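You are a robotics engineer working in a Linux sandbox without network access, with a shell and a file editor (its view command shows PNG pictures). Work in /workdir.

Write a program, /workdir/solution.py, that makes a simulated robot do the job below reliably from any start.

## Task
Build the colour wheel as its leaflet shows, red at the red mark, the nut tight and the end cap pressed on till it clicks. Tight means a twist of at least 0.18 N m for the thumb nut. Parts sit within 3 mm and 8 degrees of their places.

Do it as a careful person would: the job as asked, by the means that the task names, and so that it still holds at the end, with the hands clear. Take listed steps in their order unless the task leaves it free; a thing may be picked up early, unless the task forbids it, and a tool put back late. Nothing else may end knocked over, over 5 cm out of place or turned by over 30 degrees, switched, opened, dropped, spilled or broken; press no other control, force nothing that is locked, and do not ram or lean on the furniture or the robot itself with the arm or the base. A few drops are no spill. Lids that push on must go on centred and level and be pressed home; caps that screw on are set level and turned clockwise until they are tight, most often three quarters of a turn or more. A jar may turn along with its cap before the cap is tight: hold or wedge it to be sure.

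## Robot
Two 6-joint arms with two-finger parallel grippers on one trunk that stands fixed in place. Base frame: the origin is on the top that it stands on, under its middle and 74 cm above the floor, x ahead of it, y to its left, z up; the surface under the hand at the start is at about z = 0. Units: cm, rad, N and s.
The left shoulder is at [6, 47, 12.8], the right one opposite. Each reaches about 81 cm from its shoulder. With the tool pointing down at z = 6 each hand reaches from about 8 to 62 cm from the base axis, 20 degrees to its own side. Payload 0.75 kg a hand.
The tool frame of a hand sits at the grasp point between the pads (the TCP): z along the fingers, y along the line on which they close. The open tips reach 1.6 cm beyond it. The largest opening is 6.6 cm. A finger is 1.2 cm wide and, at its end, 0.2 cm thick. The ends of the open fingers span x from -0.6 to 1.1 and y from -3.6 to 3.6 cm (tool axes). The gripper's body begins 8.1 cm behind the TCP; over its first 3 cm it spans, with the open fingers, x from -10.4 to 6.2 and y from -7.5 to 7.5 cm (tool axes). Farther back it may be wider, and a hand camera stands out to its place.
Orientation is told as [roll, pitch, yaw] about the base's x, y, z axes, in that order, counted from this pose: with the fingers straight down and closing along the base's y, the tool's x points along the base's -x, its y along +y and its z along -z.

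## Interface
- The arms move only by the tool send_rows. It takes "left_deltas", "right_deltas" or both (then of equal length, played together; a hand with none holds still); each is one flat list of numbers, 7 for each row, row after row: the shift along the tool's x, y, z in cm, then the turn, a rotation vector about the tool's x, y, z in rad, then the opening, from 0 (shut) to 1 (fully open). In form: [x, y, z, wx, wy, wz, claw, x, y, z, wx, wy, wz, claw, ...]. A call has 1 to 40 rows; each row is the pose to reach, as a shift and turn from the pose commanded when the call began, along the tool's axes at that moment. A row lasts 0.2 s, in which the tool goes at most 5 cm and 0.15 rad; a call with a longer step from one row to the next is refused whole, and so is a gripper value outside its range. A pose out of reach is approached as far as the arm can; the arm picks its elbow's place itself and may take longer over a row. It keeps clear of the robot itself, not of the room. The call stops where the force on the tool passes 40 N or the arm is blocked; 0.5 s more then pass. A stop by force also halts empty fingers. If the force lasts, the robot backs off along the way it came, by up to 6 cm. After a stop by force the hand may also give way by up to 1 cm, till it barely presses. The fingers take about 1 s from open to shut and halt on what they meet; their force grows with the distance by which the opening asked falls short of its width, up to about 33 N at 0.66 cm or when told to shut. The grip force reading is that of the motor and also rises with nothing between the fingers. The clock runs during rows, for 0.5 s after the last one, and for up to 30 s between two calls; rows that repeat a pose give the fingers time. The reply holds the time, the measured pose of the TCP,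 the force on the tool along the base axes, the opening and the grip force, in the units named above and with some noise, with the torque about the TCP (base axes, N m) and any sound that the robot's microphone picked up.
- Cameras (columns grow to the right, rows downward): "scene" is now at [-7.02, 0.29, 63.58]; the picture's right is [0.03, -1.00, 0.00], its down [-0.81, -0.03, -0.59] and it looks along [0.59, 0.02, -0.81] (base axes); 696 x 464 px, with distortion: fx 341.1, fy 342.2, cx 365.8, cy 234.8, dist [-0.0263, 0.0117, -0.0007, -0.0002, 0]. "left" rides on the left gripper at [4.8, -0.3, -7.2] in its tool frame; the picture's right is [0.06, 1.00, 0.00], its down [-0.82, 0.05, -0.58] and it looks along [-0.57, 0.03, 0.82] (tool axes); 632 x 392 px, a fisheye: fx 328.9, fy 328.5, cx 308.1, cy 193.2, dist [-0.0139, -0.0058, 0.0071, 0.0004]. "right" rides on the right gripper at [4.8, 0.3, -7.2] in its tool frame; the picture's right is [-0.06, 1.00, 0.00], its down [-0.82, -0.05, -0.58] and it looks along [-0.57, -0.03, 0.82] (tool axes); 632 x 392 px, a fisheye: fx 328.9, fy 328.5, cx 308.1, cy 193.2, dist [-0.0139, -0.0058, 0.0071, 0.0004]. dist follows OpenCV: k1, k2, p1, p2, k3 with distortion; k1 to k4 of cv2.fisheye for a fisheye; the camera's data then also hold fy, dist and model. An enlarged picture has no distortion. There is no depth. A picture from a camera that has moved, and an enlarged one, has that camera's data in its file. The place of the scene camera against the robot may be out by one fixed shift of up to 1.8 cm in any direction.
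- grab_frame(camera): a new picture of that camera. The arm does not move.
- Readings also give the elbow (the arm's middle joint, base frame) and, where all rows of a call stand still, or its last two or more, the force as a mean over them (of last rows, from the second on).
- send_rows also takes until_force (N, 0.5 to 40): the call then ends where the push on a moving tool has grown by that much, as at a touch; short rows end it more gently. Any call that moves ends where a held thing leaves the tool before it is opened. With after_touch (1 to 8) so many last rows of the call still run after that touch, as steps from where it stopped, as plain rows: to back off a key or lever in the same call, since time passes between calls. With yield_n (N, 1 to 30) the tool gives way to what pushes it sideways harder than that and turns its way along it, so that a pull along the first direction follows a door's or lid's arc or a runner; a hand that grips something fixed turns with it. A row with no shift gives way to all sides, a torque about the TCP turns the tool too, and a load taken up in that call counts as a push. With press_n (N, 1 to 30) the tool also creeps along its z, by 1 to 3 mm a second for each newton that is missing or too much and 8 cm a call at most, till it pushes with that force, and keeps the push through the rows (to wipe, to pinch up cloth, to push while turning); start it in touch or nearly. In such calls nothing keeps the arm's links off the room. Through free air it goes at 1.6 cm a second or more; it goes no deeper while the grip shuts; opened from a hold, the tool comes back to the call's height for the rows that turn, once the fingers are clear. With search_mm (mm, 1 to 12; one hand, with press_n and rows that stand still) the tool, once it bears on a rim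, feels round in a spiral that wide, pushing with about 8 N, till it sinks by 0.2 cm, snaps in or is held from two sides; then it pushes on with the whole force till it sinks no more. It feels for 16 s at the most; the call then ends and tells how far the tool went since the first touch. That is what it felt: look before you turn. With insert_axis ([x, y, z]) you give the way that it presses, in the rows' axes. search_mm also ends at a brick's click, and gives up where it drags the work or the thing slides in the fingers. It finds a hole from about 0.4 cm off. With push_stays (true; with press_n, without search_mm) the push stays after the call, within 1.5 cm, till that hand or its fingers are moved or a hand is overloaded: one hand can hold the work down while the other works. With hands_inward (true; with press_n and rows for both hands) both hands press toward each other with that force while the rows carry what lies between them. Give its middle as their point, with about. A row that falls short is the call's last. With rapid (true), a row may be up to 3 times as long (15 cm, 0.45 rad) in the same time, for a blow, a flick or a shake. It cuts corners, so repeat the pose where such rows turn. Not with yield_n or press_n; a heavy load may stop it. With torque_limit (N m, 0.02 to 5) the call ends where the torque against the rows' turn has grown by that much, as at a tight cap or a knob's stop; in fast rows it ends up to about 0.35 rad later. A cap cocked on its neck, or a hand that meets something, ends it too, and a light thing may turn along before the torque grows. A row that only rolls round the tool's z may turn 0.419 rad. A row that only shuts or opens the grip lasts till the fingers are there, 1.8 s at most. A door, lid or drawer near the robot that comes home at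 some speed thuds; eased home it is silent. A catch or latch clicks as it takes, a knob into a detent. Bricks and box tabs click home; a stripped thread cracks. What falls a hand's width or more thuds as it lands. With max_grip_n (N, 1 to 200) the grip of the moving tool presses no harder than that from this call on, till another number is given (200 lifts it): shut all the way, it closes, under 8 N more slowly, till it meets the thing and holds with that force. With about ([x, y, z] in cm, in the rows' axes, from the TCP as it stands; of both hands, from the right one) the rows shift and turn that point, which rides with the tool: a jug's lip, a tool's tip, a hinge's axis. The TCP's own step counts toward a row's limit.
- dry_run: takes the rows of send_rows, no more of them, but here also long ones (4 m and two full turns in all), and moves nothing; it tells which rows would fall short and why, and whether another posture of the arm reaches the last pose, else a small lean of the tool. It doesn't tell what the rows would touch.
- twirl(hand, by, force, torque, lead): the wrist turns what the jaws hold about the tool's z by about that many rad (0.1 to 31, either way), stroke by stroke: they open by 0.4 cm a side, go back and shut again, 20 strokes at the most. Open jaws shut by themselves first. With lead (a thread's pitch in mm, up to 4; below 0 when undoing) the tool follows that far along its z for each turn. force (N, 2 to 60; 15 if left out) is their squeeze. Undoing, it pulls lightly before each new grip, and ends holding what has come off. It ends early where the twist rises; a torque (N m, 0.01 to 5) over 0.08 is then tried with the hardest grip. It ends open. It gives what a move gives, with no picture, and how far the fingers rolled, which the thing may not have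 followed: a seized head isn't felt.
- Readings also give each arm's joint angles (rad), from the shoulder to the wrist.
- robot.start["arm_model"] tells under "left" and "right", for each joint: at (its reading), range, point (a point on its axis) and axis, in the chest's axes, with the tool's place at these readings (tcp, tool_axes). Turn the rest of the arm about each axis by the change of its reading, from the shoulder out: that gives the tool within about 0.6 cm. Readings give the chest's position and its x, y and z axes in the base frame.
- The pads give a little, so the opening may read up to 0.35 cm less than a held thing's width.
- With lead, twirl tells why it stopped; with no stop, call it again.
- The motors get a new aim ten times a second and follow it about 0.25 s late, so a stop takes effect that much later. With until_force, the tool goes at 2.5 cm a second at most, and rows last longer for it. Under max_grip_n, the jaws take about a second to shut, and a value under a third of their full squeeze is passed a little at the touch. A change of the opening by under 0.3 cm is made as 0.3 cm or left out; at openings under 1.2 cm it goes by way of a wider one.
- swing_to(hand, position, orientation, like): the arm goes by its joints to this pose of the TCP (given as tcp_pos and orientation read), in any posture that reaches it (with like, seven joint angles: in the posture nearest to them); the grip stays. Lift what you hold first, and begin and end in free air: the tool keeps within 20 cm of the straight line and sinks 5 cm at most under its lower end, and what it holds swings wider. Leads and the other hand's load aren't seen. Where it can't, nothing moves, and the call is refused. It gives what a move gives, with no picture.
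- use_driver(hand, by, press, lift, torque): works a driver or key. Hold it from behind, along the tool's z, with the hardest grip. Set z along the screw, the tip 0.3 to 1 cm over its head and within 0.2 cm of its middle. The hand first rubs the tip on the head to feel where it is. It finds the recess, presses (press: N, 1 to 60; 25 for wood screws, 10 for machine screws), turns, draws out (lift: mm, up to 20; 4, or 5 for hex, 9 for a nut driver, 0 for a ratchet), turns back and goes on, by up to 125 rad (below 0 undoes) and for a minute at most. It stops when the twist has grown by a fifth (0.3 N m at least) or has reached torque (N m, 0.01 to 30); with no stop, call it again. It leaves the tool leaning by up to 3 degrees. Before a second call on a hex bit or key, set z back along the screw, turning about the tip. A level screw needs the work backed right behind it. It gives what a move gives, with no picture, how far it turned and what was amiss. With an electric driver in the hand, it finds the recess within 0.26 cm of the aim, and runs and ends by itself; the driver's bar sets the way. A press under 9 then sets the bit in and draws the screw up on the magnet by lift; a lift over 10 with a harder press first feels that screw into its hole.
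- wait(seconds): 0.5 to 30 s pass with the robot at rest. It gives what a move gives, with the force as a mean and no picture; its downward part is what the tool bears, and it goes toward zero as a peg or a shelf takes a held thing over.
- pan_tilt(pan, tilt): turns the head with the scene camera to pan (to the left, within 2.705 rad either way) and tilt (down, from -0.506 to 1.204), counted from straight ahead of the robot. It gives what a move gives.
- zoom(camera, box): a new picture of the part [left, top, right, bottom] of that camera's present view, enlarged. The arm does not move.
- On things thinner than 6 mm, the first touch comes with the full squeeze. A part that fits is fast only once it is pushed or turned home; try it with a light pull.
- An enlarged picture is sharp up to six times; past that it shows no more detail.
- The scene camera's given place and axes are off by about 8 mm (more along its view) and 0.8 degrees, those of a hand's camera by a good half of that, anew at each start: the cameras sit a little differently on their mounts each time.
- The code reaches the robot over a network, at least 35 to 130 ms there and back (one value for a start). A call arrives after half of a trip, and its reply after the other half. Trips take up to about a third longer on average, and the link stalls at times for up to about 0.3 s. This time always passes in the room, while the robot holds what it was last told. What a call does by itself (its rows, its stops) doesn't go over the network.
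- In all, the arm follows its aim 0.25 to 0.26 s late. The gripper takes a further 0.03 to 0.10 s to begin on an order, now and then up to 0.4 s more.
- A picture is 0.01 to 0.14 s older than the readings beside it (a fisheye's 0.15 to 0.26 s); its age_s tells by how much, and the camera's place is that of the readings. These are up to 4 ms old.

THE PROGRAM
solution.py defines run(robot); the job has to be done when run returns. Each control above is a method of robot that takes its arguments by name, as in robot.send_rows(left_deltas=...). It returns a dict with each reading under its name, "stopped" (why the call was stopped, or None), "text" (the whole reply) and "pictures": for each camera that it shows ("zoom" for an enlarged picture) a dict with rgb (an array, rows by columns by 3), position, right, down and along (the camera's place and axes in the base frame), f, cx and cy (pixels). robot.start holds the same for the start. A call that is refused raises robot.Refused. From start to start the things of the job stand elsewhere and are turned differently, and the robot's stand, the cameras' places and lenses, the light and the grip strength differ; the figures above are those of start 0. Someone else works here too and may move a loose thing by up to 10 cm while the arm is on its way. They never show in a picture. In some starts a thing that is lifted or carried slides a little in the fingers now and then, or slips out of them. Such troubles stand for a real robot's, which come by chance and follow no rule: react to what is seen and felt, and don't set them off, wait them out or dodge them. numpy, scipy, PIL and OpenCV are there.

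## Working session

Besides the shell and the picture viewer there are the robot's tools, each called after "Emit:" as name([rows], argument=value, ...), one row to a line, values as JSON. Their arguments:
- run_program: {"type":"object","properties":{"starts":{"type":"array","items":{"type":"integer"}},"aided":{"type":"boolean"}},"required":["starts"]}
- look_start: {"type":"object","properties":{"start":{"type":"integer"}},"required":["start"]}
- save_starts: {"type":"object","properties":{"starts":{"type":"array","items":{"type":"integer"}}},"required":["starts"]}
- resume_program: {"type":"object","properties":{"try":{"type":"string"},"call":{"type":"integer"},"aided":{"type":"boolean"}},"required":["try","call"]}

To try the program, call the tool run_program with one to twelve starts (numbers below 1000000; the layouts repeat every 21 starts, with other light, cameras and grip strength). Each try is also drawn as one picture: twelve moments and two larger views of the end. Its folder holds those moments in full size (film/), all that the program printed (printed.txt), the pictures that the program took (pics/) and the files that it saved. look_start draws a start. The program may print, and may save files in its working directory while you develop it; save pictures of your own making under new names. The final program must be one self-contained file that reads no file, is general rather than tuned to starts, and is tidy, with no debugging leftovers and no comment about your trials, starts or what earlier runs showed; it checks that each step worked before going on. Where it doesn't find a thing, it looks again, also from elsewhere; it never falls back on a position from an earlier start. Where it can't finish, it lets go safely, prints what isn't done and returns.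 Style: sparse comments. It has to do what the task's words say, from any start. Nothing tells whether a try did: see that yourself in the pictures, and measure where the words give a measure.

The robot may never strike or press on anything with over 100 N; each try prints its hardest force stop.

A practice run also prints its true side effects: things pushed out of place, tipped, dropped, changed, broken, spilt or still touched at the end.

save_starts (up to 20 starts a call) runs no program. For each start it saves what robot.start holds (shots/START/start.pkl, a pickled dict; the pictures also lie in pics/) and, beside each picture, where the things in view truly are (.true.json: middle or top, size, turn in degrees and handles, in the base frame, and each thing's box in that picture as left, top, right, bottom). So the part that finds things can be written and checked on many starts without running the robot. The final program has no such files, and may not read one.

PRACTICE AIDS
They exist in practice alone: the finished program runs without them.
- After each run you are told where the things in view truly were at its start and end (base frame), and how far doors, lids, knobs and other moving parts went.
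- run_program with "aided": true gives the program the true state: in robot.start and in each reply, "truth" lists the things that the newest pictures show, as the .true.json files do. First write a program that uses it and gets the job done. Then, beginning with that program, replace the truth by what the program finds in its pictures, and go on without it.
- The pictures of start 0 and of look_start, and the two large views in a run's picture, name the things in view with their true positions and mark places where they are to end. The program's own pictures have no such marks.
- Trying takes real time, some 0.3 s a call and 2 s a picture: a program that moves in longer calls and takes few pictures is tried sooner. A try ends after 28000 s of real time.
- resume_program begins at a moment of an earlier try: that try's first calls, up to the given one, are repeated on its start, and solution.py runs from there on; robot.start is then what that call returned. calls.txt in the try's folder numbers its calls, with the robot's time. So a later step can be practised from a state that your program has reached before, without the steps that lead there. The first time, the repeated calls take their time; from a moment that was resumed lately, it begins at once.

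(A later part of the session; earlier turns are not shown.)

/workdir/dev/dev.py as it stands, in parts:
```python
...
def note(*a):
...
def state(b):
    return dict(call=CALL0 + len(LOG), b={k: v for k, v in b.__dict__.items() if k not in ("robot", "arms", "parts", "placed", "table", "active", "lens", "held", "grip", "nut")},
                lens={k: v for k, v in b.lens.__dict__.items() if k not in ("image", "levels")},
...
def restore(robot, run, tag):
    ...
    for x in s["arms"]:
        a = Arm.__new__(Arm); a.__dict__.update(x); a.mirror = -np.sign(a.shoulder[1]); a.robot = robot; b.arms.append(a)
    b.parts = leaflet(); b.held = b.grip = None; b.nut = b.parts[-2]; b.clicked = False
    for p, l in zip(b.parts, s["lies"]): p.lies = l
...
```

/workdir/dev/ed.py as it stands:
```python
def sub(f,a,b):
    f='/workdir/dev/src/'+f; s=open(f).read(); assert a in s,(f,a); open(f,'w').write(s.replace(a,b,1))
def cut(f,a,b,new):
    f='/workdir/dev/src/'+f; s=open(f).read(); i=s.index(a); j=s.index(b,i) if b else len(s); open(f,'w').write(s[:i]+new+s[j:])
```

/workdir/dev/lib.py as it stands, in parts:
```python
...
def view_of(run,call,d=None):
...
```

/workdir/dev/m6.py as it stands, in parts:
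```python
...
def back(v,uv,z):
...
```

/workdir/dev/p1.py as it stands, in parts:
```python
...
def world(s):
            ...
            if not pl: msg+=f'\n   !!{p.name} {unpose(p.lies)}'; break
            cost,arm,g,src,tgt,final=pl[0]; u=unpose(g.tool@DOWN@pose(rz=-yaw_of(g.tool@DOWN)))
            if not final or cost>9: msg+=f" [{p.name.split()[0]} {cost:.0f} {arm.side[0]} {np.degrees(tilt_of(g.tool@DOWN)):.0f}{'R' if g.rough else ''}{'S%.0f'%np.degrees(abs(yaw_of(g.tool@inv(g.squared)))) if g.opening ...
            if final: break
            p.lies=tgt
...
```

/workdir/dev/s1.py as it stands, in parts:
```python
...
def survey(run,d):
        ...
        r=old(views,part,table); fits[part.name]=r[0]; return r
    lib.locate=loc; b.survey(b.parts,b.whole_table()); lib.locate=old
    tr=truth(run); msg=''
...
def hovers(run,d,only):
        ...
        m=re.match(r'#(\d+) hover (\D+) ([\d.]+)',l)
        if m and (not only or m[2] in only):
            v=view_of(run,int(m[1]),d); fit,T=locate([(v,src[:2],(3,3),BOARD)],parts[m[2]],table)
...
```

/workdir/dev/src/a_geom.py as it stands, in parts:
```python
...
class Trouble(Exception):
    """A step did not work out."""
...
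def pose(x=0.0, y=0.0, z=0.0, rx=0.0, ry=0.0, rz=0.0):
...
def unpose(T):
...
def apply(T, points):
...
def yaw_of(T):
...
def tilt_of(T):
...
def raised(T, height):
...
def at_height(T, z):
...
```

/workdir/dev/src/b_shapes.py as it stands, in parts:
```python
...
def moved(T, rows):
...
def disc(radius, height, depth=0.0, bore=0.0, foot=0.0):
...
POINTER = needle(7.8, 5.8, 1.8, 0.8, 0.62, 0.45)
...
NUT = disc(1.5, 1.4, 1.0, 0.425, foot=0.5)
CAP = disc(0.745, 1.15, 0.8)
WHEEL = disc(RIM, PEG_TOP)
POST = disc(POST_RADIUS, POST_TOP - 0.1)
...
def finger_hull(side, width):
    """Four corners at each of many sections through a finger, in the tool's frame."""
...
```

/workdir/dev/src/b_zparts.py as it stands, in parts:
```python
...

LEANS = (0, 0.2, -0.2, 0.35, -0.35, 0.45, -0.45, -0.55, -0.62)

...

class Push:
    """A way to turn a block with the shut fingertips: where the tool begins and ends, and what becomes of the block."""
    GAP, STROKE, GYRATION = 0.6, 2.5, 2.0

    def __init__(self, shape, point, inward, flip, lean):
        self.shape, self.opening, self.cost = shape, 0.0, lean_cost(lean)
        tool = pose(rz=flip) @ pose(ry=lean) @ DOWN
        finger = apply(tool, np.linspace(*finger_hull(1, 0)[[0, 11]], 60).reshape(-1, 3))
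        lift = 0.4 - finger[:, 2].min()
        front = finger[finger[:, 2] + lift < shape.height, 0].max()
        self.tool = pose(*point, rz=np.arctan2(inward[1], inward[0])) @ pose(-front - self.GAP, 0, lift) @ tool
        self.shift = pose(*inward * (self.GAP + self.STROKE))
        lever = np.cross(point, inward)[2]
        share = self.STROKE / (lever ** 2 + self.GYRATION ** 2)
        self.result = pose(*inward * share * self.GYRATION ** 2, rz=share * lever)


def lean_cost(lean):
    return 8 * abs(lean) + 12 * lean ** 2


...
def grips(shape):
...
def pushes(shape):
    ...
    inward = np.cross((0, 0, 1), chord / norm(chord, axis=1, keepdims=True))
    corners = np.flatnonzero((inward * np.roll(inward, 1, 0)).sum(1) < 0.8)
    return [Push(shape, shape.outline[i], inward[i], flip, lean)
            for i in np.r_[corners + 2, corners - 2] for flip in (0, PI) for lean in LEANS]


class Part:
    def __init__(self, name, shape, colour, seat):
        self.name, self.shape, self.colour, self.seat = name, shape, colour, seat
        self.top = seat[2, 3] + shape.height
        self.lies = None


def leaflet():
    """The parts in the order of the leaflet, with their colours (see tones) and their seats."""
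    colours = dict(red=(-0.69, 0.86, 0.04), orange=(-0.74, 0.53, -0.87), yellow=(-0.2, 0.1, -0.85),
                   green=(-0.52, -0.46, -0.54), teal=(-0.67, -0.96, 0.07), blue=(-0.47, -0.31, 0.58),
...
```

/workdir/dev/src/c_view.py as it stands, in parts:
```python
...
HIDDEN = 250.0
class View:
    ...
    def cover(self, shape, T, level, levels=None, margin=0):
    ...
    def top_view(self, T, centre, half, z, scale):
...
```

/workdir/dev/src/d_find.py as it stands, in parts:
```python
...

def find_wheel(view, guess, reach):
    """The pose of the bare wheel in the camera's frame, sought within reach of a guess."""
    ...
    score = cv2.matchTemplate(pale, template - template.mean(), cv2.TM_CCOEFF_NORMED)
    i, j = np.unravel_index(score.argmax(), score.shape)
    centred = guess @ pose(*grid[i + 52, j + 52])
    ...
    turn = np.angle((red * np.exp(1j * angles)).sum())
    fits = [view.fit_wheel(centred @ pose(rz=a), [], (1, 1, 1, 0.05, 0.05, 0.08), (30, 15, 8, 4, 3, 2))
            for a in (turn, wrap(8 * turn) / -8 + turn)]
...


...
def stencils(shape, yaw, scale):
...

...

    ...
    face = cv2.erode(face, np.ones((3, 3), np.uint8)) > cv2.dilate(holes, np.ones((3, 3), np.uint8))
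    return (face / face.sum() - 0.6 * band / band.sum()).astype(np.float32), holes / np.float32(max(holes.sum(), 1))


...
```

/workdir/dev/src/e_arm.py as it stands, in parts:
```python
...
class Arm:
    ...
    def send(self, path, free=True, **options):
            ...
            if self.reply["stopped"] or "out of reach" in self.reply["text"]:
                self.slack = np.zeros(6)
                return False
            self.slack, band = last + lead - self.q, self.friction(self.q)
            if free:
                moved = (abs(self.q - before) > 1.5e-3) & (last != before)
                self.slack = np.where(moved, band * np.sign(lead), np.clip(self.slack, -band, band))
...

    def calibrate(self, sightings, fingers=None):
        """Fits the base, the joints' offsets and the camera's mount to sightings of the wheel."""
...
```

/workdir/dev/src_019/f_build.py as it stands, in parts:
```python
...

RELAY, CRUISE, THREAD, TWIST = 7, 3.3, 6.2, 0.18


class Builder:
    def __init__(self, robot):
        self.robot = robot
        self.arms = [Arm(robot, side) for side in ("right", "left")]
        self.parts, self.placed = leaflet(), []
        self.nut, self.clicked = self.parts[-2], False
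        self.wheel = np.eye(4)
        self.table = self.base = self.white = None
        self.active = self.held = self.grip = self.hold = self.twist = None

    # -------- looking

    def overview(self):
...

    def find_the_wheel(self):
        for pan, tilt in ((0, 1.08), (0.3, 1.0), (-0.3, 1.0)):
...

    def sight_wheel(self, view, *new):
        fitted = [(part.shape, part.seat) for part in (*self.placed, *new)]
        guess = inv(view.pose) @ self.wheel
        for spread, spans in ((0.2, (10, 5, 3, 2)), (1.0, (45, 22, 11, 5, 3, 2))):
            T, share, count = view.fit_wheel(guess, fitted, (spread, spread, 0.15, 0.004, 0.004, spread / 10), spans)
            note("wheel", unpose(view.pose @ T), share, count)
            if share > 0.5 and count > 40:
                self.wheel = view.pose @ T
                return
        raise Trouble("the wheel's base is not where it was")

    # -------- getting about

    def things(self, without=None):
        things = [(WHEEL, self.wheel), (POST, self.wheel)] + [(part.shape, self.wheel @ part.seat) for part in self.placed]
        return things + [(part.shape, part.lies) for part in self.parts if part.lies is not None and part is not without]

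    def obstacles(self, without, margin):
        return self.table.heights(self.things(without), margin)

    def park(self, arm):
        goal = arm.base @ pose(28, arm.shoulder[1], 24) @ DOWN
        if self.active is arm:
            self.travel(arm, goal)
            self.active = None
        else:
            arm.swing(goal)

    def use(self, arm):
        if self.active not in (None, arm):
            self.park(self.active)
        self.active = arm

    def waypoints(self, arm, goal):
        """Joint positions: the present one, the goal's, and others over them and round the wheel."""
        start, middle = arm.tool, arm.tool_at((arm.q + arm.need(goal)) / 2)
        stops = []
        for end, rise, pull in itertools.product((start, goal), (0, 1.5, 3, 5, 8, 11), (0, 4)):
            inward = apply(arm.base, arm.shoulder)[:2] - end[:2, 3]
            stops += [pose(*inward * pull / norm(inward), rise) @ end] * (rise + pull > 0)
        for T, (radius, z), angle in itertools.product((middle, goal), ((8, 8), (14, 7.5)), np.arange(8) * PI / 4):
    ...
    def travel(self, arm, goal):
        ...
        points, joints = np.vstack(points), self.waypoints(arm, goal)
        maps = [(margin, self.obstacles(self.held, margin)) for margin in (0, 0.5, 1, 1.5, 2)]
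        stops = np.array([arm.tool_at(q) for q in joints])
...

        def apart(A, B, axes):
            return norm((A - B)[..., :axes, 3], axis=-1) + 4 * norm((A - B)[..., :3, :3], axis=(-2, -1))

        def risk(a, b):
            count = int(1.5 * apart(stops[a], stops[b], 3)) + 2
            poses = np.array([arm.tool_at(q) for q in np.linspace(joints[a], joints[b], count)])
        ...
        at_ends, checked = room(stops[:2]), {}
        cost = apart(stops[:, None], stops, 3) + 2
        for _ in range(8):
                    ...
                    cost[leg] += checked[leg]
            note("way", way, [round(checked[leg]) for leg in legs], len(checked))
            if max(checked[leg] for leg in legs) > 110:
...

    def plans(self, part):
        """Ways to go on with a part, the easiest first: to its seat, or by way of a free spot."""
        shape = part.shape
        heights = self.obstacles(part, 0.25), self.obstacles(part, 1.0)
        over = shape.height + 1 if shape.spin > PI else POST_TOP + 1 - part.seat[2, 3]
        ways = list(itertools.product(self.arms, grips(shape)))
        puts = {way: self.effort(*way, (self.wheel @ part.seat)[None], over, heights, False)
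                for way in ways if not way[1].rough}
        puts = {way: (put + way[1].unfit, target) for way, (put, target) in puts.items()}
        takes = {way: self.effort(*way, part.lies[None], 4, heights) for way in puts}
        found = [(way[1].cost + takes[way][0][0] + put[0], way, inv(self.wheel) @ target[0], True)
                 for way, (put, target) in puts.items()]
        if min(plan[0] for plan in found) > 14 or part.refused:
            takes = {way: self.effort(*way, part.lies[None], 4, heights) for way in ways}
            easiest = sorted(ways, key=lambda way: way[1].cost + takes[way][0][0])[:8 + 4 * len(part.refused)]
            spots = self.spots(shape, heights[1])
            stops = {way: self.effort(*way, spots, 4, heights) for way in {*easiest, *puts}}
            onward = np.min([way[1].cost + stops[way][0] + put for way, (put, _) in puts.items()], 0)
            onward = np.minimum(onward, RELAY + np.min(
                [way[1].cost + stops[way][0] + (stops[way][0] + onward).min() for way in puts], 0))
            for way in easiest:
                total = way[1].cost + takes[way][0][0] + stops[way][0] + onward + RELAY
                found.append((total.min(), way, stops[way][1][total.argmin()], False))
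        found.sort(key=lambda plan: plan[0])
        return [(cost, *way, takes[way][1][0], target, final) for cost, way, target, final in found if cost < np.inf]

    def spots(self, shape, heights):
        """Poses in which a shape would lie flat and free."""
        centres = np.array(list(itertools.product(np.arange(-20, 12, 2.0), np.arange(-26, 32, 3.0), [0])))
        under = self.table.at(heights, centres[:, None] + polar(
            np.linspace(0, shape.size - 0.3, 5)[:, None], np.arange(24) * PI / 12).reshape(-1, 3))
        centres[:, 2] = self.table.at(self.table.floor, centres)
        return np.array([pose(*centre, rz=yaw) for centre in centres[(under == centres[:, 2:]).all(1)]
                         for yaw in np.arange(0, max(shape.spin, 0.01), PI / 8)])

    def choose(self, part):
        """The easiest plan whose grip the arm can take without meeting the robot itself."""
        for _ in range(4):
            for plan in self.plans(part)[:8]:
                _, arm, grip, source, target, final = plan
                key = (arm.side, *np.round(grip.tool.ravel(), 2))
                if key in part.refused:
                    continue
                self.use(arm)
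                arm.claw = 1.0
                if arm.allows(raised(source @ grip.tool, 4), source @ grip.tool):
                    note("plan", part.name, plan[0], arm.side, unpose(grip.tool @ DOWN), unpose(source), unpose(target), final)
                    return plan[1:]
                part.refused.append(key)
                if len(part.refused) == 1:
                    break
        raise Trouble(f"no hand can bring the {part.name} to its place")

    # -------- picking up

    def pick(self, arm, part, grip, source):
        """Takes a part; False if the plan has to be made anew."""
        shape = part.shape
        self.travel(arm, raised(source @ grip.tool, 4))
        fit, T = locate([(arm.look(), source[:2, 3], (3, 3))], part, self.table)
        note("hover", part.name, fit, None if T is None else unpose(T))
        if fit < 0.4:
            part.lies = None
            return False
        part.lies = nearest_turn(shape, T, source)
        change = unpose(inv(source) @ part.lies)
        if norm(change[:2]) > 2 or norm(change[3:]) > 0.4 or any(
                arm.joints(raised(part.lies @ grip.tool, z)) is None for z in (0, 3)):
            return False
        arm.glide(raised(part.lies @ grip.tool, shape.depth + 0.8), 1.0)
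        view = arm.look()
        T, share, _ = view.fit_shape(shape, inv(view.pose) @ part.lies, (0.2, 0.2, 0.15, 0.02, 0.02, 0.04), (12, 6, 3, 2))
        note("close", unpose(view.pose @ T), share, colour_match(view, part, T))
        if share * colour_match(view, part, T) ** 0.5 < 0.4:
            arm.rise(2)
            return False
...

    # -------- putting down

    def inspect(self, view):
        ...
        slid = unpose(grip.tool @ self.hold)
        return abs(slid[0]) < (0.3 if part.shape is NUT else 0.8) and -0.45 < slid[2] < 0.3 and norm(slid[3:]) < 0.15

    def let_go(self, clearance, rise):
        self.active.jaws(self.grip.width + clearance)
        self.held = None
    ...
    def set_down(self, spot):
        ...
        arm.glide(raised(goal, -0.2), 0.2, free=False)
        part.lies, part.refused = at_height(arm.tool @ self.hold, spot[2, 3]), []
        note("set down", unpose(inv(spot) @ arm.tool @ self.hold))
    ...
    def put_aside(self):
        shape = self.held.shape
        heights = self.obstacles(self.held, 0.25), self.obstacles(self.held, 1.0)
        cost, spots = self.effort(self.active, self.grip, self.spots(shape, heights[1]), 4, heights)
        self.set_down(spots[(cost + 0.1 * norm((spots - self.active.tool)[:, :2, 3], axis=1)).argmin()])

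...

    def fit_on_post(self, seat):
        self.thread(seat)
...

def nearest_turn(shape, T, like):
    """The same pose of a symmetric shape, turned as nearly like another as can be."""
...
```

```bash
cd /workdir/dev; export OMP_NUM_THREADS=1 OPENBLAS_NUM_THREADS=1; cat > e.py <<'E'
from ed import *
F='f_build.py'
cut(F,'RELAY, CRUISE','    # -------- looking','''RELAY, CRUISE, THREAD, TWIST = 7, 3.3, 6.2, 0.18
OVER_POST = POST_TOP + TIP + 1
NUT_GRIP, NUT_BEAR = 2.0, 6


class Builder:
    def __init__(self, robot):
        self.robot = robot
        self.arms = [Arm(robot, side) for side in ("right", "left")]
        self.parts, self.placed = leaflet(), []
        self.wheel, self.wheel_lost = np.eye(4), False
        self.lens = self.base = self.white = self.table = None
        self.active = self.held = self.grip = self.hold = self.aim = self.twist = None

''')
cut(F,'    def find_the_wheel','    def calibrate','''    def set_frame(self):
        """Finds the bare wheel and ties the working frame to it. Returns a picture of the table."""
        self.base, self.wheel = None, np.eye(4)
        for pan, tilt in ((0, 1.08), (0.3, 1.0), (-0.3, 1.0)):
            self.robot.pan_tilt(pan=pan, tilt=tilt)
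            view = self.overview()
            T, share, _ = find_wheel(view, inv(view.stated) @ pose(33, 0, -TABLE), 15)
            if share > 0.5:
                break
        else:
            raise Trouble("the wheel's base was not found")
        self.base = inv(view.stated @ T)
        near = self.close_up((0, 0), (13, 13))
        T, _, _ = near.fit_wheel(inv(near.pose), [], (1, 1, 1, 0.05, 0.05, 0.05), (8, 4, 3, 2))
        self.base, self.white = inv(near.stated @ T), bare_face(near, T)
        view.pose, view.white = self.base @ view.stated, self.white
        for arm in self.arms:
            arm.base = self.base
        return view

    def follow_wheel(self):
        """Looks for the wheel from the head. True if it has been moved."""
        view = self.overview()
        T, share, _ = find_wheel(view, inv(view.pose) @ self.wheel, 13, self.fitted())
        note("follow", unpose(view.pose @ T), share)
        if share < 0.4:
            raise Trouble("the wheel's base was not found")
        found = pose(*(view.pose @ T)[:2, 3], rz=yaw_of(view.pose @ T))
        moved, self.wheel_lost = apart(found, self.wheel, 2) > 0.7, False
        if moved:
            self.wheel = found
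        return moved

    def find(self, views, part, enough):
        blocks = [(shape, self.wheel @ seat) for shape, seat in self.fitted() if shape.spin > PI]
        self.table.surface = self.table.heights([(WHEEL, self.wheel), *blocks], 0, self.table.floor)
        fit, T = locate(views, part, self.table)
        note("found", part.name, fit, None if T is None else unpose(T))
        return T if fit > enough else None

    def survey(self, parts, views):
        """Looks for parts on the table, where nothing else is known to be."""
        def mask(shape, T):
            for view, *_ in views:
                view.cover(shape, inv(view.pose) @ T, HIDDEN, margin=2)

        for shape, T in self.things():
            mask(shape, T)
        for part in parts:
            for T in part.missed:
                if sum(apart(T, other, 2) < 3 for other in part.missed) > 1:
                    mask(part.shape, T)
            part.lies = self.find(views, part, 0.35)
            if part.lies is not None:
                mask(part.shape, part.lies)

    def whole_table(self):
        return [(self.close_up((x, y), (18, 21)), (x, y), (14, 17), BOARD) for x in (-18, 9) for y in (-31, 2, 35)]

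''')
cut(F,'    def sight_wheel','    def obstacles','''    def sight_wheel(self, view, *new):
        guess = inv(view.pose) @ self.wheel
        for spread, spans in ((0.2, (10, 5, 3, 2)), (1.0, (45, 22, 11, 5, 3, 2))):
            sigma = (spread, spread, 0.15, 0.004, 0.004, spread / 10)
            T, share, count = view.fit_wheel(guess, self.fitted(*new), sigma, spans)
            note("wheel", unpose(view.pose @ T), share, count)
            if share > 0.5 and count > 40:
                self.wheel = view.pose @ T
                return
        self.wheel_lost = True
        raise Trouble("the wheel's base is not where it was")

    def sight_on_wheel(self, view, part):
        """The pose of a part if a picture shows it at its seat or on the post, else None."""
        shape, wheel, levels = part.shape, inv(view.pose) @ self.wheel, np.zeros_like(view.levels)
        for other in sorted(self.placed, key=lambda other: other.top):
            if other is not part and other.top >= part.top:
                view.cover(other.shape, wheel @ other.seat, 1 + 10 * (other.top - part.top), levels)
        if shape is not CAP:
            view.cover(disc(POST_RADIUS, POST_TOP, foot=part.top), wheel, 100, levels, margin=2)
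        view.levels = np.maximum(view.levels, levels)
        guesses, sigma = [part.seat], (0.15, 0.15, 0.2, 0.03, 0.03, 0.08)
        if shape in (NUT, CAP):
            guesses, sigma = [part.seat, raised(part.seat, 0.6)], (0.3 if shape is NUT else 0.1,) * 2 + (0.3, 0.02, 0.02, 0.02)
        elif shape is POINTER:
            guesses = [part.seat @ pose(rz=turn) for turn in sorted(np.arange(-7, 8) * 0.21, key=abs)]
        best = 0.4, None
        for guess in guesses:
            T, share, _ = view.fit_shape(shape, wheel @ guess, sigma, (24, 12, 6, 3, 2))
            note("on wheel", part.name, unpose(inv(wheel @ part.seat) @ T), share, colour_match(view, part, T))
            best = max(best, (share * colour_match(view, part, T) ** 0.5, view.pose @ T), key=lambda fit: fit[0])
            if best[0] > 0.75:
                break
        return best[1]

    def on_post(self, T):
        x, y, z = (inv(self.wheel) @ T)[:3, 3]
        return np.hypot(x, y) < 0.8 and z < POST_TOP - 0.2

    def arrived(self, part):
        """Whether a part was last seen at its seat or, if it needs more than setting down, on the post."""
        if part.lies is None or part.shape in (NUT, CAP):
            return part.lies is not None and self.on_post(part.lies)
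        seat = self.wheel @ part.seat
        off = unpose(inv(seat) @ nearest_turn(part.shape, part.lies, seat))
        return norm(off[:2]) < 0.3 and abs(off[2]) < 0.55 and norm(off[3:]) < 0.11

    # -------- getting about

    def fitted(self, *new):
        return [(part.shape, part.seat) for part in (*self.placed, *new)]

    def things(self, without=None):
        things = [(WHEEL, self.wheel), (POST, self.wheel)] + [(shape, self.wheel @ seat) for shape, seat in self.fitted()]
        return things + [(part.shape, part.lies) for part in self.parts if part.lies is not None and part is not without]

''')
cut(F,'    def obstacles','    def waypoints','''    def obstacles(self, without, margins=(0.25, 1.0)):
        return [self.table.heights(self.things(without), margin) for margin in margins]

    def park(self, arm):
        goal = arm.base @ pose(28, arm.shoulder[1], 24) @ DOWN
        if self.active is arm:
            self.travel(arm, goal)
        else:
            arm.swing(goal)

    def use(self, arm):
        if self.active not in (None, arm):
            self.park(self.active)
        self.active = arm

    def go_over(self, place, z):
        """Brings the handier arm upright over a place, with open jaws."""
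        grip, heights = grips(NUT)[0], self.obstacles(None)
        place = pose(*place[:2], z - grip.tool[2, 3])[None]
        ways = [(*self.effort(arm, grip, place, 0.5, heights), arm) for arm in self.arms]
        _, turned, arm = min(ways, key=lambda way: way[0][0] - 0.5 * (way[2] is self.active))
        self.use(arm)
        arm.claw, self.aim = 1.0, turned[0] @ grip.tool
        self.travel(arm, self.aim)
        return arm

''')
sub(F,'maps = [(margin, self.obstacles(self.held, margin)) for margin in (0, 0.5, 1, 1.5, 2)]','margins = (0, 0.5, 1, 1.5, 2)\n        maps = list(zip(margins, self.obstacles(self.held, margins)))')
cut(F,'        def apart','        def risk','')
sub(F,'apart(stops[a], stops[b], 3)','apart(stops[a], stops[b])')
sub(F,'apart(stops[:, None], stops, 3)','apart(stops[:, None], stops)')
sub(F,'note("way", way,','note("way", [int(i) for i in way],')
cut(F,'    def plans','    def spots','''    def plans(self, part):
        """Ways to go on with a part, the easiest first: to its seat, to a free spot, or with a push."""
        shape, heights = part.shape, self.obstacles(part)
        over = shape.height + 1 if shape.spin > PI else POST_TOP + 1 - part.seat[2, 3]
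        ways = list(itertools.product(self.arms, grips(shape)))
        puts = {way: self.effort(*way, (self.wheel @ part.seat)[None], over, heights, False)
                for way in ways if not way[1].rough}
        puts = {way: (put + way[1].unfit, target) for way, (put, target) in puts.items()}
        takes = {way: self.effort(*way, part.lies[None], 4, heights) for way in puts}
        found = [(way[1].cost + takes[way][0][0] + put[0], *way, takes[way][1][0], inv(self.wheel) @ target[0], self.fit)
                 for way, (put, target) in puts.items()]
        if min(plan[0] for plan in found) > 14:
            takes = {way: self.effort(*way, part.lies[None], 4, heights) for way in ways}
            easiest = sorted(ways, key=lambda way: way[1].cost + takes[way][0][0])[:10]
            spots = self.spots(shape, heights[1])
            stops = {way: self.effort(*way, spots, 4, heights) for way in {*easiest, *puts}}
            onward = np.min([way[1].cost + stops[way][0] + put for way, (put, _) in puts.items()], 0)
            onward = RELAY + np.minimum(onward, RELAY + np.min(
                [way[1].cost + stops[way][0] + (stops[way][0] + onward).min() for way in puts], 0))
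            for way in easiest:
                total = way[1].cost + takes[way][0][0] + stops[way][0] + onward
                found.append((total.min(), *way, takes[way][1][0], stops[way][1][total.argmin()], self.set_down))
            if shape.spin > PI and min(plan[0] for plan in found) > onward.min() + 14:
                found += [(cost + onward.min() + RELAY, *rest) for cost, *rest in self.shoves(part, ways, heights)]
        return sorted((plan for plan in found if plan[0] < np.inf), key=lambda plan: plan[0])

    def shoves(self, part, ways, heights):
        """Plans that turn a block where it lies, each with the cost of taking it afterwards."""
        results = np.array([part.lies @ push.result for push in pushes(part.shape)])
        later = np.min([way[1].cost + self.effort(*way, results, 4, heights)[0] for way in ways], 0)
        later += 20 * np.maximum(0, -0.3 - self.table.clearance(heights[0], apply(results, part.shape.outline)))
        for arm, (push, result, cost) in itertools.product(self.arms, zip(pushes(part.shape), results, later)):
            effort = self.effort(arm, push, np.array([part.lies, part.lies @ push.shift]), 4, heights)[0].max()
            yield push.cost + effort + cost, arm, push, part.lies, result, None

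''')
cut(F,'    def choose','    # -------- putting down','''    def choose(self, part):
        """The easiest plan that the arm can begin without meeting the robot itself."""
        for _ in range(12):
            for cost, arm, grip, source, target, then in self.plans(part)[:1]:
                self.use(arm)
                arm.claw, self.aim = 1.0, source @ grip.tool
                if arm.allows(raised(self.aim, 4), self.aim):
                    note("plan", part.name, cost, arm.side, unpose(grip.tool @ DOWN), unpose(source), unpose(target), then and then.__name__)
                    return grip, source, target, then
                note("refused", unpose(grip.tool @ DOWN), arm.side)
                arm.setbacks.append((self.aim, 30))
                break
            else:
                break
        raise Trouble(f"no hand can bring the {part.name} to its place")

    # -------- picking up

    def approach(self, part, grip, source):
        """Looks at a part from ever nearer and lowers the fingers beside it. False if the plan has to be made anew."""
        arm, shape = self.active, part.shape
        self.travel(arm, raised(source @ grip.tool, 4))
        view = arm.look()
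        foot = BOARD if norm((source - self.wheel)[:2, 3]) > RIM + 2 else source[2, 3]
        part.lies = (self.sight_on_wheel(view, part) if self.on_post(source)
                     else self.find([(view, source[:2, 3], (3, 3), foot)], part, 0.4))
        if part.lies is None:
            part.missed.append(source)
            raise Trouble(f"the {part.name} is not where it was")
        part.lies = nearest_turn(shape, part.lies, source)
        if self.arrived(part) or apart(source, part.lies) > 3 or any(
                arm.joints(raised(part.lies @ grip.tool, z)) is None for z in (0, 3)):
            return False
        arm.glide(raised(part.lies @ grip.tool, shape.depth + 0.8), 1.0)
        view = arm.look()
        T, share, _ = view.fit_shape(shape, inv(view.pose) @ part.lies, (0.2, 0.2, 0.08, 0.02, 0.02, 0.04), (12, 6, 3, 2))
        note("close", unpose(view.pose @ T), share, colour_match(view, part, T))
        if share * colour_match(view, part, T) ** 0.5 < 0.35:
            raise Trouble(f"the {part.name} was lost from sight")
        part.lies = nearest_turn(shape, view.pose @ T, source)
        goal = part.lies @ grip.tool
        arm.jaws(grip.opening)
        arm.settle(raised(goal, shape.depth + 0.6), 0.15, 0.4, tries=2)
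        arm.glide(raised(goal, 0.25), 0.4)
        for _ in range(2):
            if 0.06 < -arm.miss(goal)[2] < 0.7:
                arm.glide(goal)
        note("at grip", unpose(inv(goal) @ arm.tool))
        if abs(arm.miss(goal)[2]) > 0.35:
            raise Trouble(f"the fingers did not get down beside the {part.name}")
        return True

    def shove(self, part, push):
        arm, lies = self.active, part.lies
        part.lies = lies @ push.result
        arm.glide(lies @ push.shift @ push.tool, 0.3)
        arm.glide(lies @ pose(*0.8 * push.shift[:3, 3]) @ push.tool)
        arm.rise(3)

    def take(self, part, grip):
        arm = self.active
        hold = inv(arm.tool) @ part.lies
        arm.jaws(0)
        note("width", arm.width, arm.reply[arm.side + "_grip_force"])
        if not holds(arm, grip):
            raise Trouble(f"the {part.name} was not gripped")
        hold[1, 3] = inv(grip.tool)[1, 3]
        self.held, self.grip, self.hold, part.lies = part, grip, hold, None
        self.lift()

    def lift(self):
        on_post = self.on_post(self.active.tool @ self.hold)
        self.active.rise(POST_TOP + 1 - self.height if on_post else 2)

''')
sub(F,'-0.45 < slid[2] < 0.3 and','-0.45 < slid[2] < 0.5 and')
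sub(F,'return abs(slid[0]) < (0.3 if part.shape is NUT else 0.8) and','return abs(slid[0]) < 0.8 and')
sub(F,'self.active.jaws(self.grip.width + clearance)','self.active.jaws(self.held.shape.width + clearance)')
sub(F,'part.lies, part.refused = at_height(arm.tool @ self.hold, spot[2, 3]), []','part.lies = at_height(arm.tool @ self.hold, spot[2, 3])')
sub(F,'''        shape = self.held.shape
        heights = self.obstacles(self.held, 0.25), self.obstacles(self.held, 1.0)
        cost, spots = self.effort(self.active, self.grip, self.spots(shape, heights[1]), 4, heights)
''','''        heights = self.obstacles(self.held)
        cost, spots = self.effort(self.active, self.grip, self.spots(self.held.shape, heights[1]), 4, heights)
''')
cut(F,'    def fit_on_post','def nearest_turn','''    def fit(self, seat):
        """Sets the held part on its seat, lets go and looks where it is."""
        arm, part = self.active, self.held
        self.aim = self.wheel @ seat @ self.grip.tool
        if part.shape.spin > PI:
            self.fit_block(seat)
        else:
            self.thread(seat)
            self.slide_down(seat, {NUT: THREAD, CAP: seat[2, 3] + 0.3}.get(part.shape, seat[2, 3]))
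            self.let_go(1.0, OVER_POST - arm.tool[2, 3])
        view = arm.look()
        self.sight_wheel(view, part)
        part.lies = self.sight_on_wheel(view, part)

    def grip_nut(self, nut, roll):
        """Takes the nut anew, with the wrist rolled back."""
        arm = self.active
        arm.jaws(NUT.width + 1.4)
        arm.roll(roll, 0.4)
        nut.lies = self.sight_on_wheel(arm.look(), nut)
        if nut.lies is None:
            raise Trouble("the thumb nut was not seen on the post")
        self.wheel[:2, 3] = nut.lies[:2, 3]
        goal = pose(*nut.lies[:3, 3], rz=yaw_of(arm.tool @ DOWN)) @ pose(z=NUT_GRIP) @ DOWN
        if norm(arm.miss(goal)) > 1:
            arm.glide(raised(goal, 0.2))
        arm.settle(goal, 0.15, 0.25, (0, 0, 1), 4)
        arm.jaws(0)
        if abs(arm.width - NUT.width + 0.15) > 0.35:
            raise Trouble("the thumb nut was not gripped")

    def tighten(self, nut):
        """Screws the nut down stroke by stroke, bearing on it so that the wheel's base does not turn along."""
        arm, idle = self.go_over(self.wheel[:2, 3], OVER_POST), [0.1]
        for _ in range(14):
            self.grip_nut(nut, -ROLL)
            arm.bear(NUT_BEAR)
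            note("bear", arm.reply[arm.side + "_ft_force"], unpose(inv(self.wheel) @ arm.tool @ DOWN))
            if arm.roll(ROLL, 0.2, torque_limit=0.06):
                idle.append(arm.twist)
                note("stroke", arm.twist, arm.width, arm.reply[arm.side + "_ft_force"], apply(inv(self.wheel) @ arm.tool, (0, 0, 0)))
                arm.ease()
                continue
            self.grip_nut(nut, min(arm.rolled, 1.5))
            arm.bear(NUT_BEAR)
            twists = []
            while len(twists) < 14 and max(twists, default=0) < TWIST + 0.12:
                arm.roll(arm.rolled + 0.08, 0.03)
                twists.append(arm.twist - np.median(idle))
            note("tight", np.array(twists), nut.lies[2, 3], np.array(idle))
            arm.ease()
            twist = np.mean(sorted(twists)[-2:])
            if twist > TWIST + 0.03 and (nut.lies - self.wheel @ nut.seat)[2, 3] < 0.25:
                self.twist = twist
                arm.jaws(NUT.width + 1.4)
                return arm.rise(OVER_POST - arm.tool[2, 3])
        raise Trouble("the thumb nut did not get tight")

    def press(self, cap):
        """Presses the cap home with the shut fingertips."""
        arm = self.go_over(self.wheel[:2, 3], OVER_POST + 0.7)
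        view = arm.look()
        self.sight_wheel(view, cap)
        cap.lies = self.sight_on_wheel(view, cap)
        if cap.lies is None:
            raise Trouble("the end cap was not seen on the post")
        arm.jaws(0)
        top = self.wheel @ cap.seat @ pose(z=CAP_TOP, rz=yaw_of(inv(self.wheel) @ arm.tool @ DOWN)) @ DOWN @ pose(-PAD_X, 0, -TIP)
        arm.settle(raised(top, 0.9), 0.1, 0.25, (PAD_X, 0, TIP), 4)
        arm.glide(top, 0.2, free=False)
        for force in (12, 19, 26, 33):
            if force == 12 or not self.clicked():
                arm.bear(force)
                note("pressed", unpose(inv(top) @ arm.tool), arm.reply[arm.side + "_ft_force"], arm.width)
        arm.ease()
        arm.rise(1.5)
        arm.jaws(FULL_OPEN)
        cap.lies = self.sight_on_wheel(arm.look(), cap)
        if cap.lies is None or not self.clicked():
            raise Trouble("the end cap did not click")

    def clicked(self):
        return any(arm.snapped for arm in self.arms)

    def off(self, seat):
        return unpose(inv(self.wheel @ at_height(seat, 0)) @ self.active.tool @ self.hold)

    # -------- step by step

    def seek(self, part):
        """Looks for a part on the table and on the wheel, from the head and then with the hands."""
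        if self.active:
            self.park(self.active)
        self.follow_wheel()
        centre = self.wheel[:2, 3]
        self.survey([part], self.whole_table())
        if part.lies is None:
            view = self.go_over(centre, OVER_POST + 1).look()
            self.sight_wheel(view)
            part.lies = self.sight_on_wheel(view, part)
        if part.lies is None:
            self.park(self.active)
            part.lies = self.find([(self.close_up(centre, (16, 16)), centre, (12, 12), PEG_TOP)], part, 0.35)
        for x, y in ((-6, -20), (8, -30), (-6, 25), (8, 35)):
            if part.lies is None:
                self.survey([part], [(self.go_over((x, y), 13).look(), (x, y), (16, 16), BOARD)])
        if part.lies is None:
            raise Trouble(f"the {part.name} was not found")

    def attempt(self, part):
        if part.lies is None:
            self.seek(part)
        if not self.arrived(part):
            grip, source, target, then = self.choose(part)
            if self.approach(part, grip, source):
                if then:
                    self.take(part, grip)
                    then(target)
                else:
                    self.shove(part, grip)
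        if self.arrived(part):
            if part.shape is NUT:
                self.tighten(part)
            elif part.shape is CAP:
                self.press(part)
            part.lies = None
            self.placed.append(part)

    def recover(self):
        """Gets the hand free and empty after a step went wrong."""
        arm = self.active
        if self.held:
            arm.jaws(0)
        if self.held and holds(arm, self.grip):
            self.lift()
        else:
            self.held = None
            arm.jaws(max(arm.width + 0.5, arm.claw * FULL_OPEN) if arm.claw else arm.width + 1.2)
            arm.rise(OVER_POST - arm.tool[2, 3])
        if self.wheel_lost:
            arm.rise(OVER_POST + 3 - arm.tool[2, 3])
            self.park(arm)
            self.follow_wheel()
        if self.held:
            self.put_aside()

    def assemble(self, part):
        troubled = False
        for arm in self.arms:
            arm.setbacks, arm.snapped = [], False
        for _ in range(12):
            try:
                if troubled and self.active:
                    self.recover()
                troubled, self.aim = False, None
                self.attempt(part)
            except (Trouble, self.robot.Refused, np.linalg.LinAlgError) as trouble:
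                print(f"Trying again: {trouble}")
                note("TROUBLE", trouble)
                troubled = True
                if self.aim is not None:
                    self.active.setbacks.append((self.aim, 3))
            if part in self.placed:
                return
        raise Trouble(f"the {part.name} could not be fitted")

    def prepare(self):
        """Calibrates both arms on the wheel, anew if it is moved meanwhile, and finds the parts."""
        for _ in range(3):
            try:
                for arm in self.arms:
                    self.park(arm)
                view = self.set_frame()
                for arm in self.arms:
                    self.calibrate(arm)
                    self.park(arm)
                if not self.follow_wheel():
                    self.table = Table(view, self.arms[0].base)
                    return self.survey(self.parts, self.whole_table())
            except Trouble as trouble:
                print(f"Trying again: {trouble}")
        raise Trouble("the arms could not be calibrated")


def holds(arm, grip):
    return abs(arm.width - grip.shape.width + 0.1) < 0.4


''')
sub('b_zparts.py','self.lies = None','self.lies, self.missed = None, []')
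sub('e_arm.py','''                self.slack = np.zeros(6)
                return False
            self.slack, band''','''                self.slack = np.zeros(6)
                if "left the tool" in self.reply["text"]:
                    raise Trouble(f"a part slipped out of the {self.side} hand")
                return False
            self.slack, band''')
cut('d_find.py','def find_wheel','    i, j = np.unravel','''def find_wheel(view, guess, reach, fitted=()):
    """The pose of the wheel in the camera's frame, sought by its pale rim within reach of a guess."""
    scale = 0.25
    grid, top, seen = view.top_view(guess, (0, 0), (reach + 14, reach + 14), 0, scale)
    pale = np.log(top[..., 2] + 10)
    pale[~seen] = pale[seen].mean()
    r = np.hypot(*np.mgrid[-52:53, -52:53]) * scale
    face, around = (r < RIM) & (r > (9.6 if fitted else -1)), (r > RIM) & (r < 13)
    score = cv2.matchTemplate(pale, (face / face.sum() - around / around.sum()).astype(np.float32), cv2.TM_CCORR)
''')
sub('d_find.py','view.fit_wheel(centred @ pose(rz=a), [],','view.fit_wheel(centred @ pose(rz=a), fitted,')
E
python e.py; python - <<'E'
import re
s=open('/workdir/dev/dev.py').read()
s=s.replace('a.mirror = -np.sign(a.shoulder[1]);','a.setbacks = []; a.snapped = False;').replace('b.held = b.grip = None; b.nut = b.parts[-2]; b.clicked = False','b.held = b.grip = b.aim = None; b.wheel_lost = False')
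s=s.replace('"active", "lens", "held", "grip", "nut")','"active", "lens", "held", "grip")')
open('/workdir/dev/dev.py','w').write(s)
s=open('/workdir/dev/s1.py').read()
s=s.replace('b.survey(b.parts,b.whole_table())','b.survey(b.parts,b.whole_table())').replace("r'#(\\d+) hover (\\D+) ([\\d.]+)'","r'#(\\d+) (?:hover|found) (\\D+) ([\\d.]+)'").replace("if m and (not only or m[2] in only):","if m and src is not None and d['log'][int(m[1])-1-d['call0']][1].get('camera') in ('left','right') and (not only or m[2] in only):")
open('/workdir/dev/s1.py','w').write(s)
s=open('/workdir/dev/p1.py').read()
i=s.index('            cost,arm,g,src'); j=s.index('            if final: break')
s=s[:i]+'''            cost,arm,g,src,tgt,then=pl[0]; final=then==b.fit
            if not final or cost>9: msg+=f" [{p.name.split()[0]} {cost:.0f} {arm.side[0]} {np.degrees(tilt_of(g.tool@DOWN)):.0f}{'P' if then is None else 'R' if g.rough else ''}"+('' if final else f' ->{tgt[0,3]:.0f},{tgt[1,3]:.0f}')+']'
'''+s[j:]
open('/workdir/dev/p1.py','w').write(s)
E
(python p1.py 2 6 7 10 > /tmp/p1a.txt &  python p1.py 15 17 1 14 > /tmp/p1b.txt; wait); cat /tmp/p1a.txt /tmp/p1b.txt | cut -c1-330; python s1.py s ../runs/01[89]*;  python s1.py "hub,end cap" ../runs/019*
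```

```text
2 8 [ 20.5  53.5 -47.   37.5]  [yellow 24 l 26R ->-8,13]
   !!blue block [-29.4    33.6    -2.7     0.      0.     -1.571] [purple 10 r 20] [white 16 l 0 ->-8,13] [pointer 16 r 6R ->-2,-26]
6 6 [ 20.5  53.5 -47.   35. ]  [yellow 20 l 6R ->-8,13] [blue 18 r 20 ->-8,-26] [purple 28 r 15R ->-4,-26] [white 16 l 0 ->-8,13]
7 7 [ 20.5  53.5 -46.5  37.5]  [red 28 r 21R ->-8,-26] [yellow 15 l 0 ->-8,13] [purple 34 r 33R ->-8,-26] [white 16 l 0 ->-8,13]
10 5 [ 20.5  53.5 -47.   37.5]  [red 9 r 11] [yellow 15 l 0 ->-8,13] [blue 26 l 15R ->-4,31] [white 16 l 0 ->-8,13]
15 9 [ 20.5  53.5 -47.   37.5]  [yellow 15 l 0 ->-8,13] [blue 20 l 20R ->-6,31] [purple 29 r 26R ->-6,-26] [white 16 l 0 ->-8,13]
17 4 [ 20.5  53.5 -47.   37.5]  [red 21 r 10R ->-6,-26] [yellow 15 l 0 ->-8,13] [white 16 l 0 ->-8,13] [pointer 29 l 26R ->-4,31]
1 6 [ 20.5  53.5 -47.   37. ]  [red 20 r 10R ->-6,-26] [yellow 16 l 0 ->-8,13] [green 15 l 0 ->-8,13] [blue 19 l 20R ->-2,31] [white 16 l 0 ->-8,13]
14 5 [ 20.5  53.5 -47.   37.5]  [red 21 r 21R ->-8,-26] [yellow 15 l 0 ->-8,13] [blue 20 l 6R ->-8,31] [white 16 l 0 ->-8,13]
018_start1 
018_start2 
018_start3 
018_start4 
019_start1 
019_start2 
019_start6 
019_start7  teal:0.51/e1.5
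019_start1  #526 hub:0.27>0.91/d0.0 #538 hub:0.19>0.91/d0.0 #550 hub:0.22>0.92/d0.0 #562 hub:0.32>0.95/d0.0 #574 hub:0.23>0.96/d0.0 #586 hub:0.22>0.87/d0.0 #598 hub:0.26>0.90/d0.0 #610 hub:0.19>0.91/d0.0 #622 hub:0.23>0.94/d0.0 #634 hub:0.24>0.93/d0.0
019_start2  #478 hub:0.21>0.42/d2.7 #526 hub:0.3>0.43/d2.9
019_start6  #395 hub:0.92>0.94/d0.1 #616 end:0.41>0.89/d0.3 #623 end:0.71>0.89/d0.5
019_start7 
```

```bash
cd /workdir/dev; export OMP_NUM_THREADS=1 OPENBLAS_NUM_THREADS=1; cat > t.py <<'E'
from p1 import *
for s,k,ai in ((2,5,1),(7,6,0),(7,0,0)):
  b=world(s); p=b.parts[k]; arm=b.arms[ai]; H=b.obstacles(p); ways=[(arm,g) for g in grips(p.shape)]
  P=pushes(p.shape); res=np.array([p.lies@q.result for q in P])
  later=np.min([w[1].cost+b.effort(*w,res,4,H)[0] for w in ways],0)
  eff=np.array([q.cost+b.effort(arm,q,np.array([p.lies,p.lies@q.shift]),4,H)[0].max() for q in P])
  print(s,k)
  for i in range(0,len(P),18): print('  ',unpose(P[i].result)[[0,1,5]],round(later[i],1),round(eff[i:i+18].min(),1))
import s1
for run,c,xy in (('019_start2',478,(15.75,36)),('019_start2',526,(15.76,38.3)),('019_start1',526,(2.2,-15)),('019_start6',395,(4.3,17.2))):
    print([round(x[0],2) for x in candidates(view_of(run,c),leaflet()[12],xy,(3,3),BOARD,.4,3)])
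E
python t.py
```

```text
2 5
   [-0.312 -0.945 -0.612] inf 11.8
   [ 1.14   0.472 -0.625] 20.4 inf
   [-0.316  1.149 -0.624] inf inf
   [-1.926  0.798 -0.465] inf inf
   [-1.14   0.472  0.625] 25.2 inf
   [ 0.348 -0.966  0.615] inf inf
   [1.926 0.798 0.465] inf inf
   [0.354 1.093 0.623] 20.0 inf
7 6
   [-0.312 -0.945 -0.612] 12.1 10.4
   [ 1.14   0.472 -0.625] 9.8 inf
   [-0.316  1.149 -0.624] 9.1 inf
   [-1.926  0.798 -0.465] 10.7 inf
   [-1.14   0.472  0.625] 16.9 inf
   [ 0.348 -0.966  0.615] 21.8 7.5
   [1.926 0.798 0.465] 20.6 inf
   [0.354 1.093 0.623] 16.4 inf
7 0
   [-0.312 -0.945 -0.612] 6.8 22.2
   [ 1.14   0.472 -0.625] 7.6 inf
   [-0.316  1.149 -0.624] 9.9 7.7
   [-1.926  0.798 -0.465] 11.4 10.4
   [-1.14   0.472  0.625] 12.3 inf
   [ 0.348 -0.966  0.615] 10.5 inf
   [1.926 0.798 0.465] 18.0 18.1
   [0.354 1.093 0.623] 15.2 8.3
[np.float64(0.41), np.float64(0.36), np.float64(0.35)]
[np.float64(0.34), np.float64(0.33)]
[np.float64(0.52), np.float64(0.51), np.float64(0.19)]
[np.float64(0.57), np.float64(0.16)]
```

```bash
cd /workdir/dev; export OMP_NUM_THREADS=1 OPENBLAS_NUM_THREADS=1; cat > e.py <<'E'
from ed import *
cut('b_zparts.py','class Push','def lean_cost','''class Push:
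    """A way to turn a block with the shut fingertips: where the tool begins, how it shifts and where the block ends."""
    GAP = 0.6

    def __init__(self, shape, point, way, result, flip, lean):
        self.shape, self.result, self.opening, self.cost = shape, result, 0.0, lean_cost(lean) + 0.3 * norm(way)
        tool = pose(rz=flip) @ pose(ry=lean) @ DOWN
        finger = apply(tool, np.linspace(*finger_hull(1, 0)[[0, 11]], 60).reshape(-1, 3))
        lift = 0.4 - finger[:, 2].min()
        front = finger[finger[:, 2] + lift < shape.height, 0].max()
        self.tool = pose(*point, rz=np.arctan2(way[1], way[0])) @ pose(-front - self.GAP, 0, lift) @ tool
        self.shift = pose(*way * (1 + self.GAP / norm(way)))


''')
cut('b_zparts.py','    corners = np.flatnonzero','class Part','''    corners = np.flatnonzero((inward * np.roll(inward, 1, 0)).sum(1) < 0.8)
    gyration, found = 0.55 * shape.size, []
    for i, stroke in itertools.product(np.r_[corners + 2, corners - 2], (2.5, 4.5)):
        point, way, result = shape.outline[i], stroke * inward[i], np.eye(4)
        for finger in np.linspace(point, point + way, 20):
            finger = apply(inv(result), finger)
            j = norm(shape.outline - finger, axis=1).argmin()
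            lever = np.cross(finger, inward[j])[2]
            share = max((finger - shape.outline[j]) @ inward[j], 0) / (lever ** 2 + gyration ** 2)
            result = result @ pose(*inward[j] * share * gyration ** 2, rz=share * lever)
        found += [Push(shape, point, way, result, flip, lean) for flip in (0, PI) for lean in LEANS]
    return found


''')
sub('b_zparts.py','0.45, -0.45, -0.55, -0.62)','0.45, -0.45, 0.55, -0.55, -0.62)')
sub('d_find.py','''    return (face / face.sum() - 0.6 * band / band.sum()).astype(np.float32), holes / np.float32(max(holes.sum(), 1))''',
'''    face, band, holes = (np.float32(cells / max(cells.sum(), 1)) for cells in (face, band, holes))
    return face - 0.6 * band, holes - 2 * face''')
E
python e.py; sed -i 's/len(P),18/len(P),20/; s/i+18/i+20/' t.py; python t.py;  (python p1.py 2 6 7 10 > /tmp/p1a.txt &  python p1.py 15 17 1 14 > /tmp/p1b.txt; wait); cat /tmp/p1a.txt /tmp/p1b.txt | cut -c1-330
```

```text
2 5
   [-0.618 -0.98  -0.587] inf 11.4
   [-1.227 -1.356 -0.955] inf inf
   [ 1.529  0.167 -0.549] 21.2 inf
   [ 2.512 -0.137 -0.899] 14.1 inf
   [ 0.056  1.286 -0.566] inf inf
   [ 0.305  1.77  -0.846] 16.5 inf
   [-1.918  1.201 -0.313] inf inf
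   [-3.103  2.421 -0.544] inf inf
   [-1.529  0.167  0.549] 22.9 inf
   [-2.512 -0.137  0.899] 17.4 inf
   [ 0.658 -0.993  0.584] inf inf
   [ 1.312 -1.383  0.959] 19.0 inf
   [1.918 1.201 0.313] inf inf
   [3.103 2.421 0.544] 17.7 inf
   [0.006 1.227 0.57 ] 19.2 inf
   [-0.195  1.62   0.799] 13.9 inf
7 6
   [-0.618 -0.98  -0.587] 12.4 11.0
   [-1.227 -1.356 -0.955] 10.2 14.3
   [ 1.529  0.167 -0.549] 11.9 inf
   [ 2.512 -0.137 -0.899] 8.8 inf
   [ 0.056  1.286 -0.566] 9.5 inf
   [ 0.305  1.77  -0.846] 7.0 inf
   [-1.918  1.201 -0.313] 12.5 inf
   [-3.103  2.421 -0.544] 7.1 inf
   [-1.529  0.167  0.549] 18.5 inf
   [-2.512 -0.137  0.899] 12.1 inf
   [ 0.658 -0.993  0.584] 22.6 8.3
   [ 1.312 -1.383  0.959] 16.9 11.5
   [1.918 1.201 0.313] inf inf
   [3.103 2.421 0.544] 15.9 inf
   [0.006 1.227 0.57 ] 16.8 inf
   [-0.195  1.62   0.799] 11.6 inf
7 0
   [-0.618 -0.98  -0.587] 6.8 17.7
   [-1.227 -1.356 -0.955] 5.8 18.3
   [ 1.529  0.167 -0.549] 7.3 inf
   [ 2.512 -0.137 -0.899] 5.6 inf
   [ 0.056  1.286 -0.566] 10.0 8.5
   [ 0.305  1.77  -0.846] 9.6 13.1
   [-1.918  1.201 -0.313] 14.2 11.1
   [-3.103  2.421 -0.544] 14.5 inf
   [-1.529  0.167  0.549] 12.4 inf
   [-2.512 -0.137  0.899] 7.8 inf
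   [ 0.658 -0.993  0.584] 11.7 inf
   [ 1.312 -1.383  0.959] 7.3 inf
   [1.918 1.201 0.313] 19.0 18.9
   [3.103 2.421 0.544] 20.5 inf
   [0.006 1.227 0.57 ] 15.9 9.0
   [-0.195  1.62   0.799] 12.4 13.4
[np.float64(0.26), np.float64(0.26), np.float64(0.21)]
[np.float64(0.24), np.float64(0.24), np.float64(0.19)]
[np.float64(0.5), np.float64(0.3), np.float64(0.17)]
[np.float64(0.57)]
2 8 [ 20.5  53.5 -47.   37.5]  [yellow 24 l 26R ->-8,13]
   !!blue block [-29.4    33.6    -2.7     0.      0.     -1.571] [purple 10 r 20] [white 16 l 0 ->-8,13] [pointer 16 r 6R ->-2,-26]
6 9 [ 20.5  53.5 -47.   35. ]  [yellow 20 l 6R ->-8,13] [blue 18 r 20 ->-8,-26] [purple 28 r 15R ->-4,-26] [white 16 l 0 ->-8,13]
7 10 [ 20.5  53.5 -46.5  37.5]  [red 28 r 21R ->-8,-26] [yellow 15 l 0 ->-8,13] [purple 34 r 33R ->-8,-26] [white 16 l 0 ->-8,13]
10 5 [ 20.5  53.5 -47.   37.5]  [red 9 r 11] [yellow 15 l 0 ->-8,13] [blue 26 l 15R ->-4,31] [white 16 l 0 ->-8,13]
15 9 [ 20.5  53.5 -47.   37.5]  [yellow 15 l 0 ->-8,13] [blue 20 l 20R ->-6,31] [purple 29 r 26R ->-6,-26] [white 16 l 0 ->-8,13]
17 4 [ 20.5  53.5 -47.   37.5]  [red 21 r 10R ->-6,-26] [yellow 15 l 0 ->-8,13] [white 16 l 0 ->-8,13] [pointer 29 l 26R ->-4,31]
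1 6 [ 20.5  53.5 -47.   37. ]  [red 20 r 10R ->-6,-26] [yellow 16 l 0 ->-8,13] [green 15 l 0 ->-8,13] [blue 19 l 20R ->-2,31] [white 16 l 0 ->-8,13]
14 5 [ 20.5  53.5 -47.   37.5]  [red 21 r 21R ->-8,-26] [yellow 15 l 0 ->-8,13] [blue 20 l 6R ->-8,31] [white 16 l 0 ->-8,13]
```

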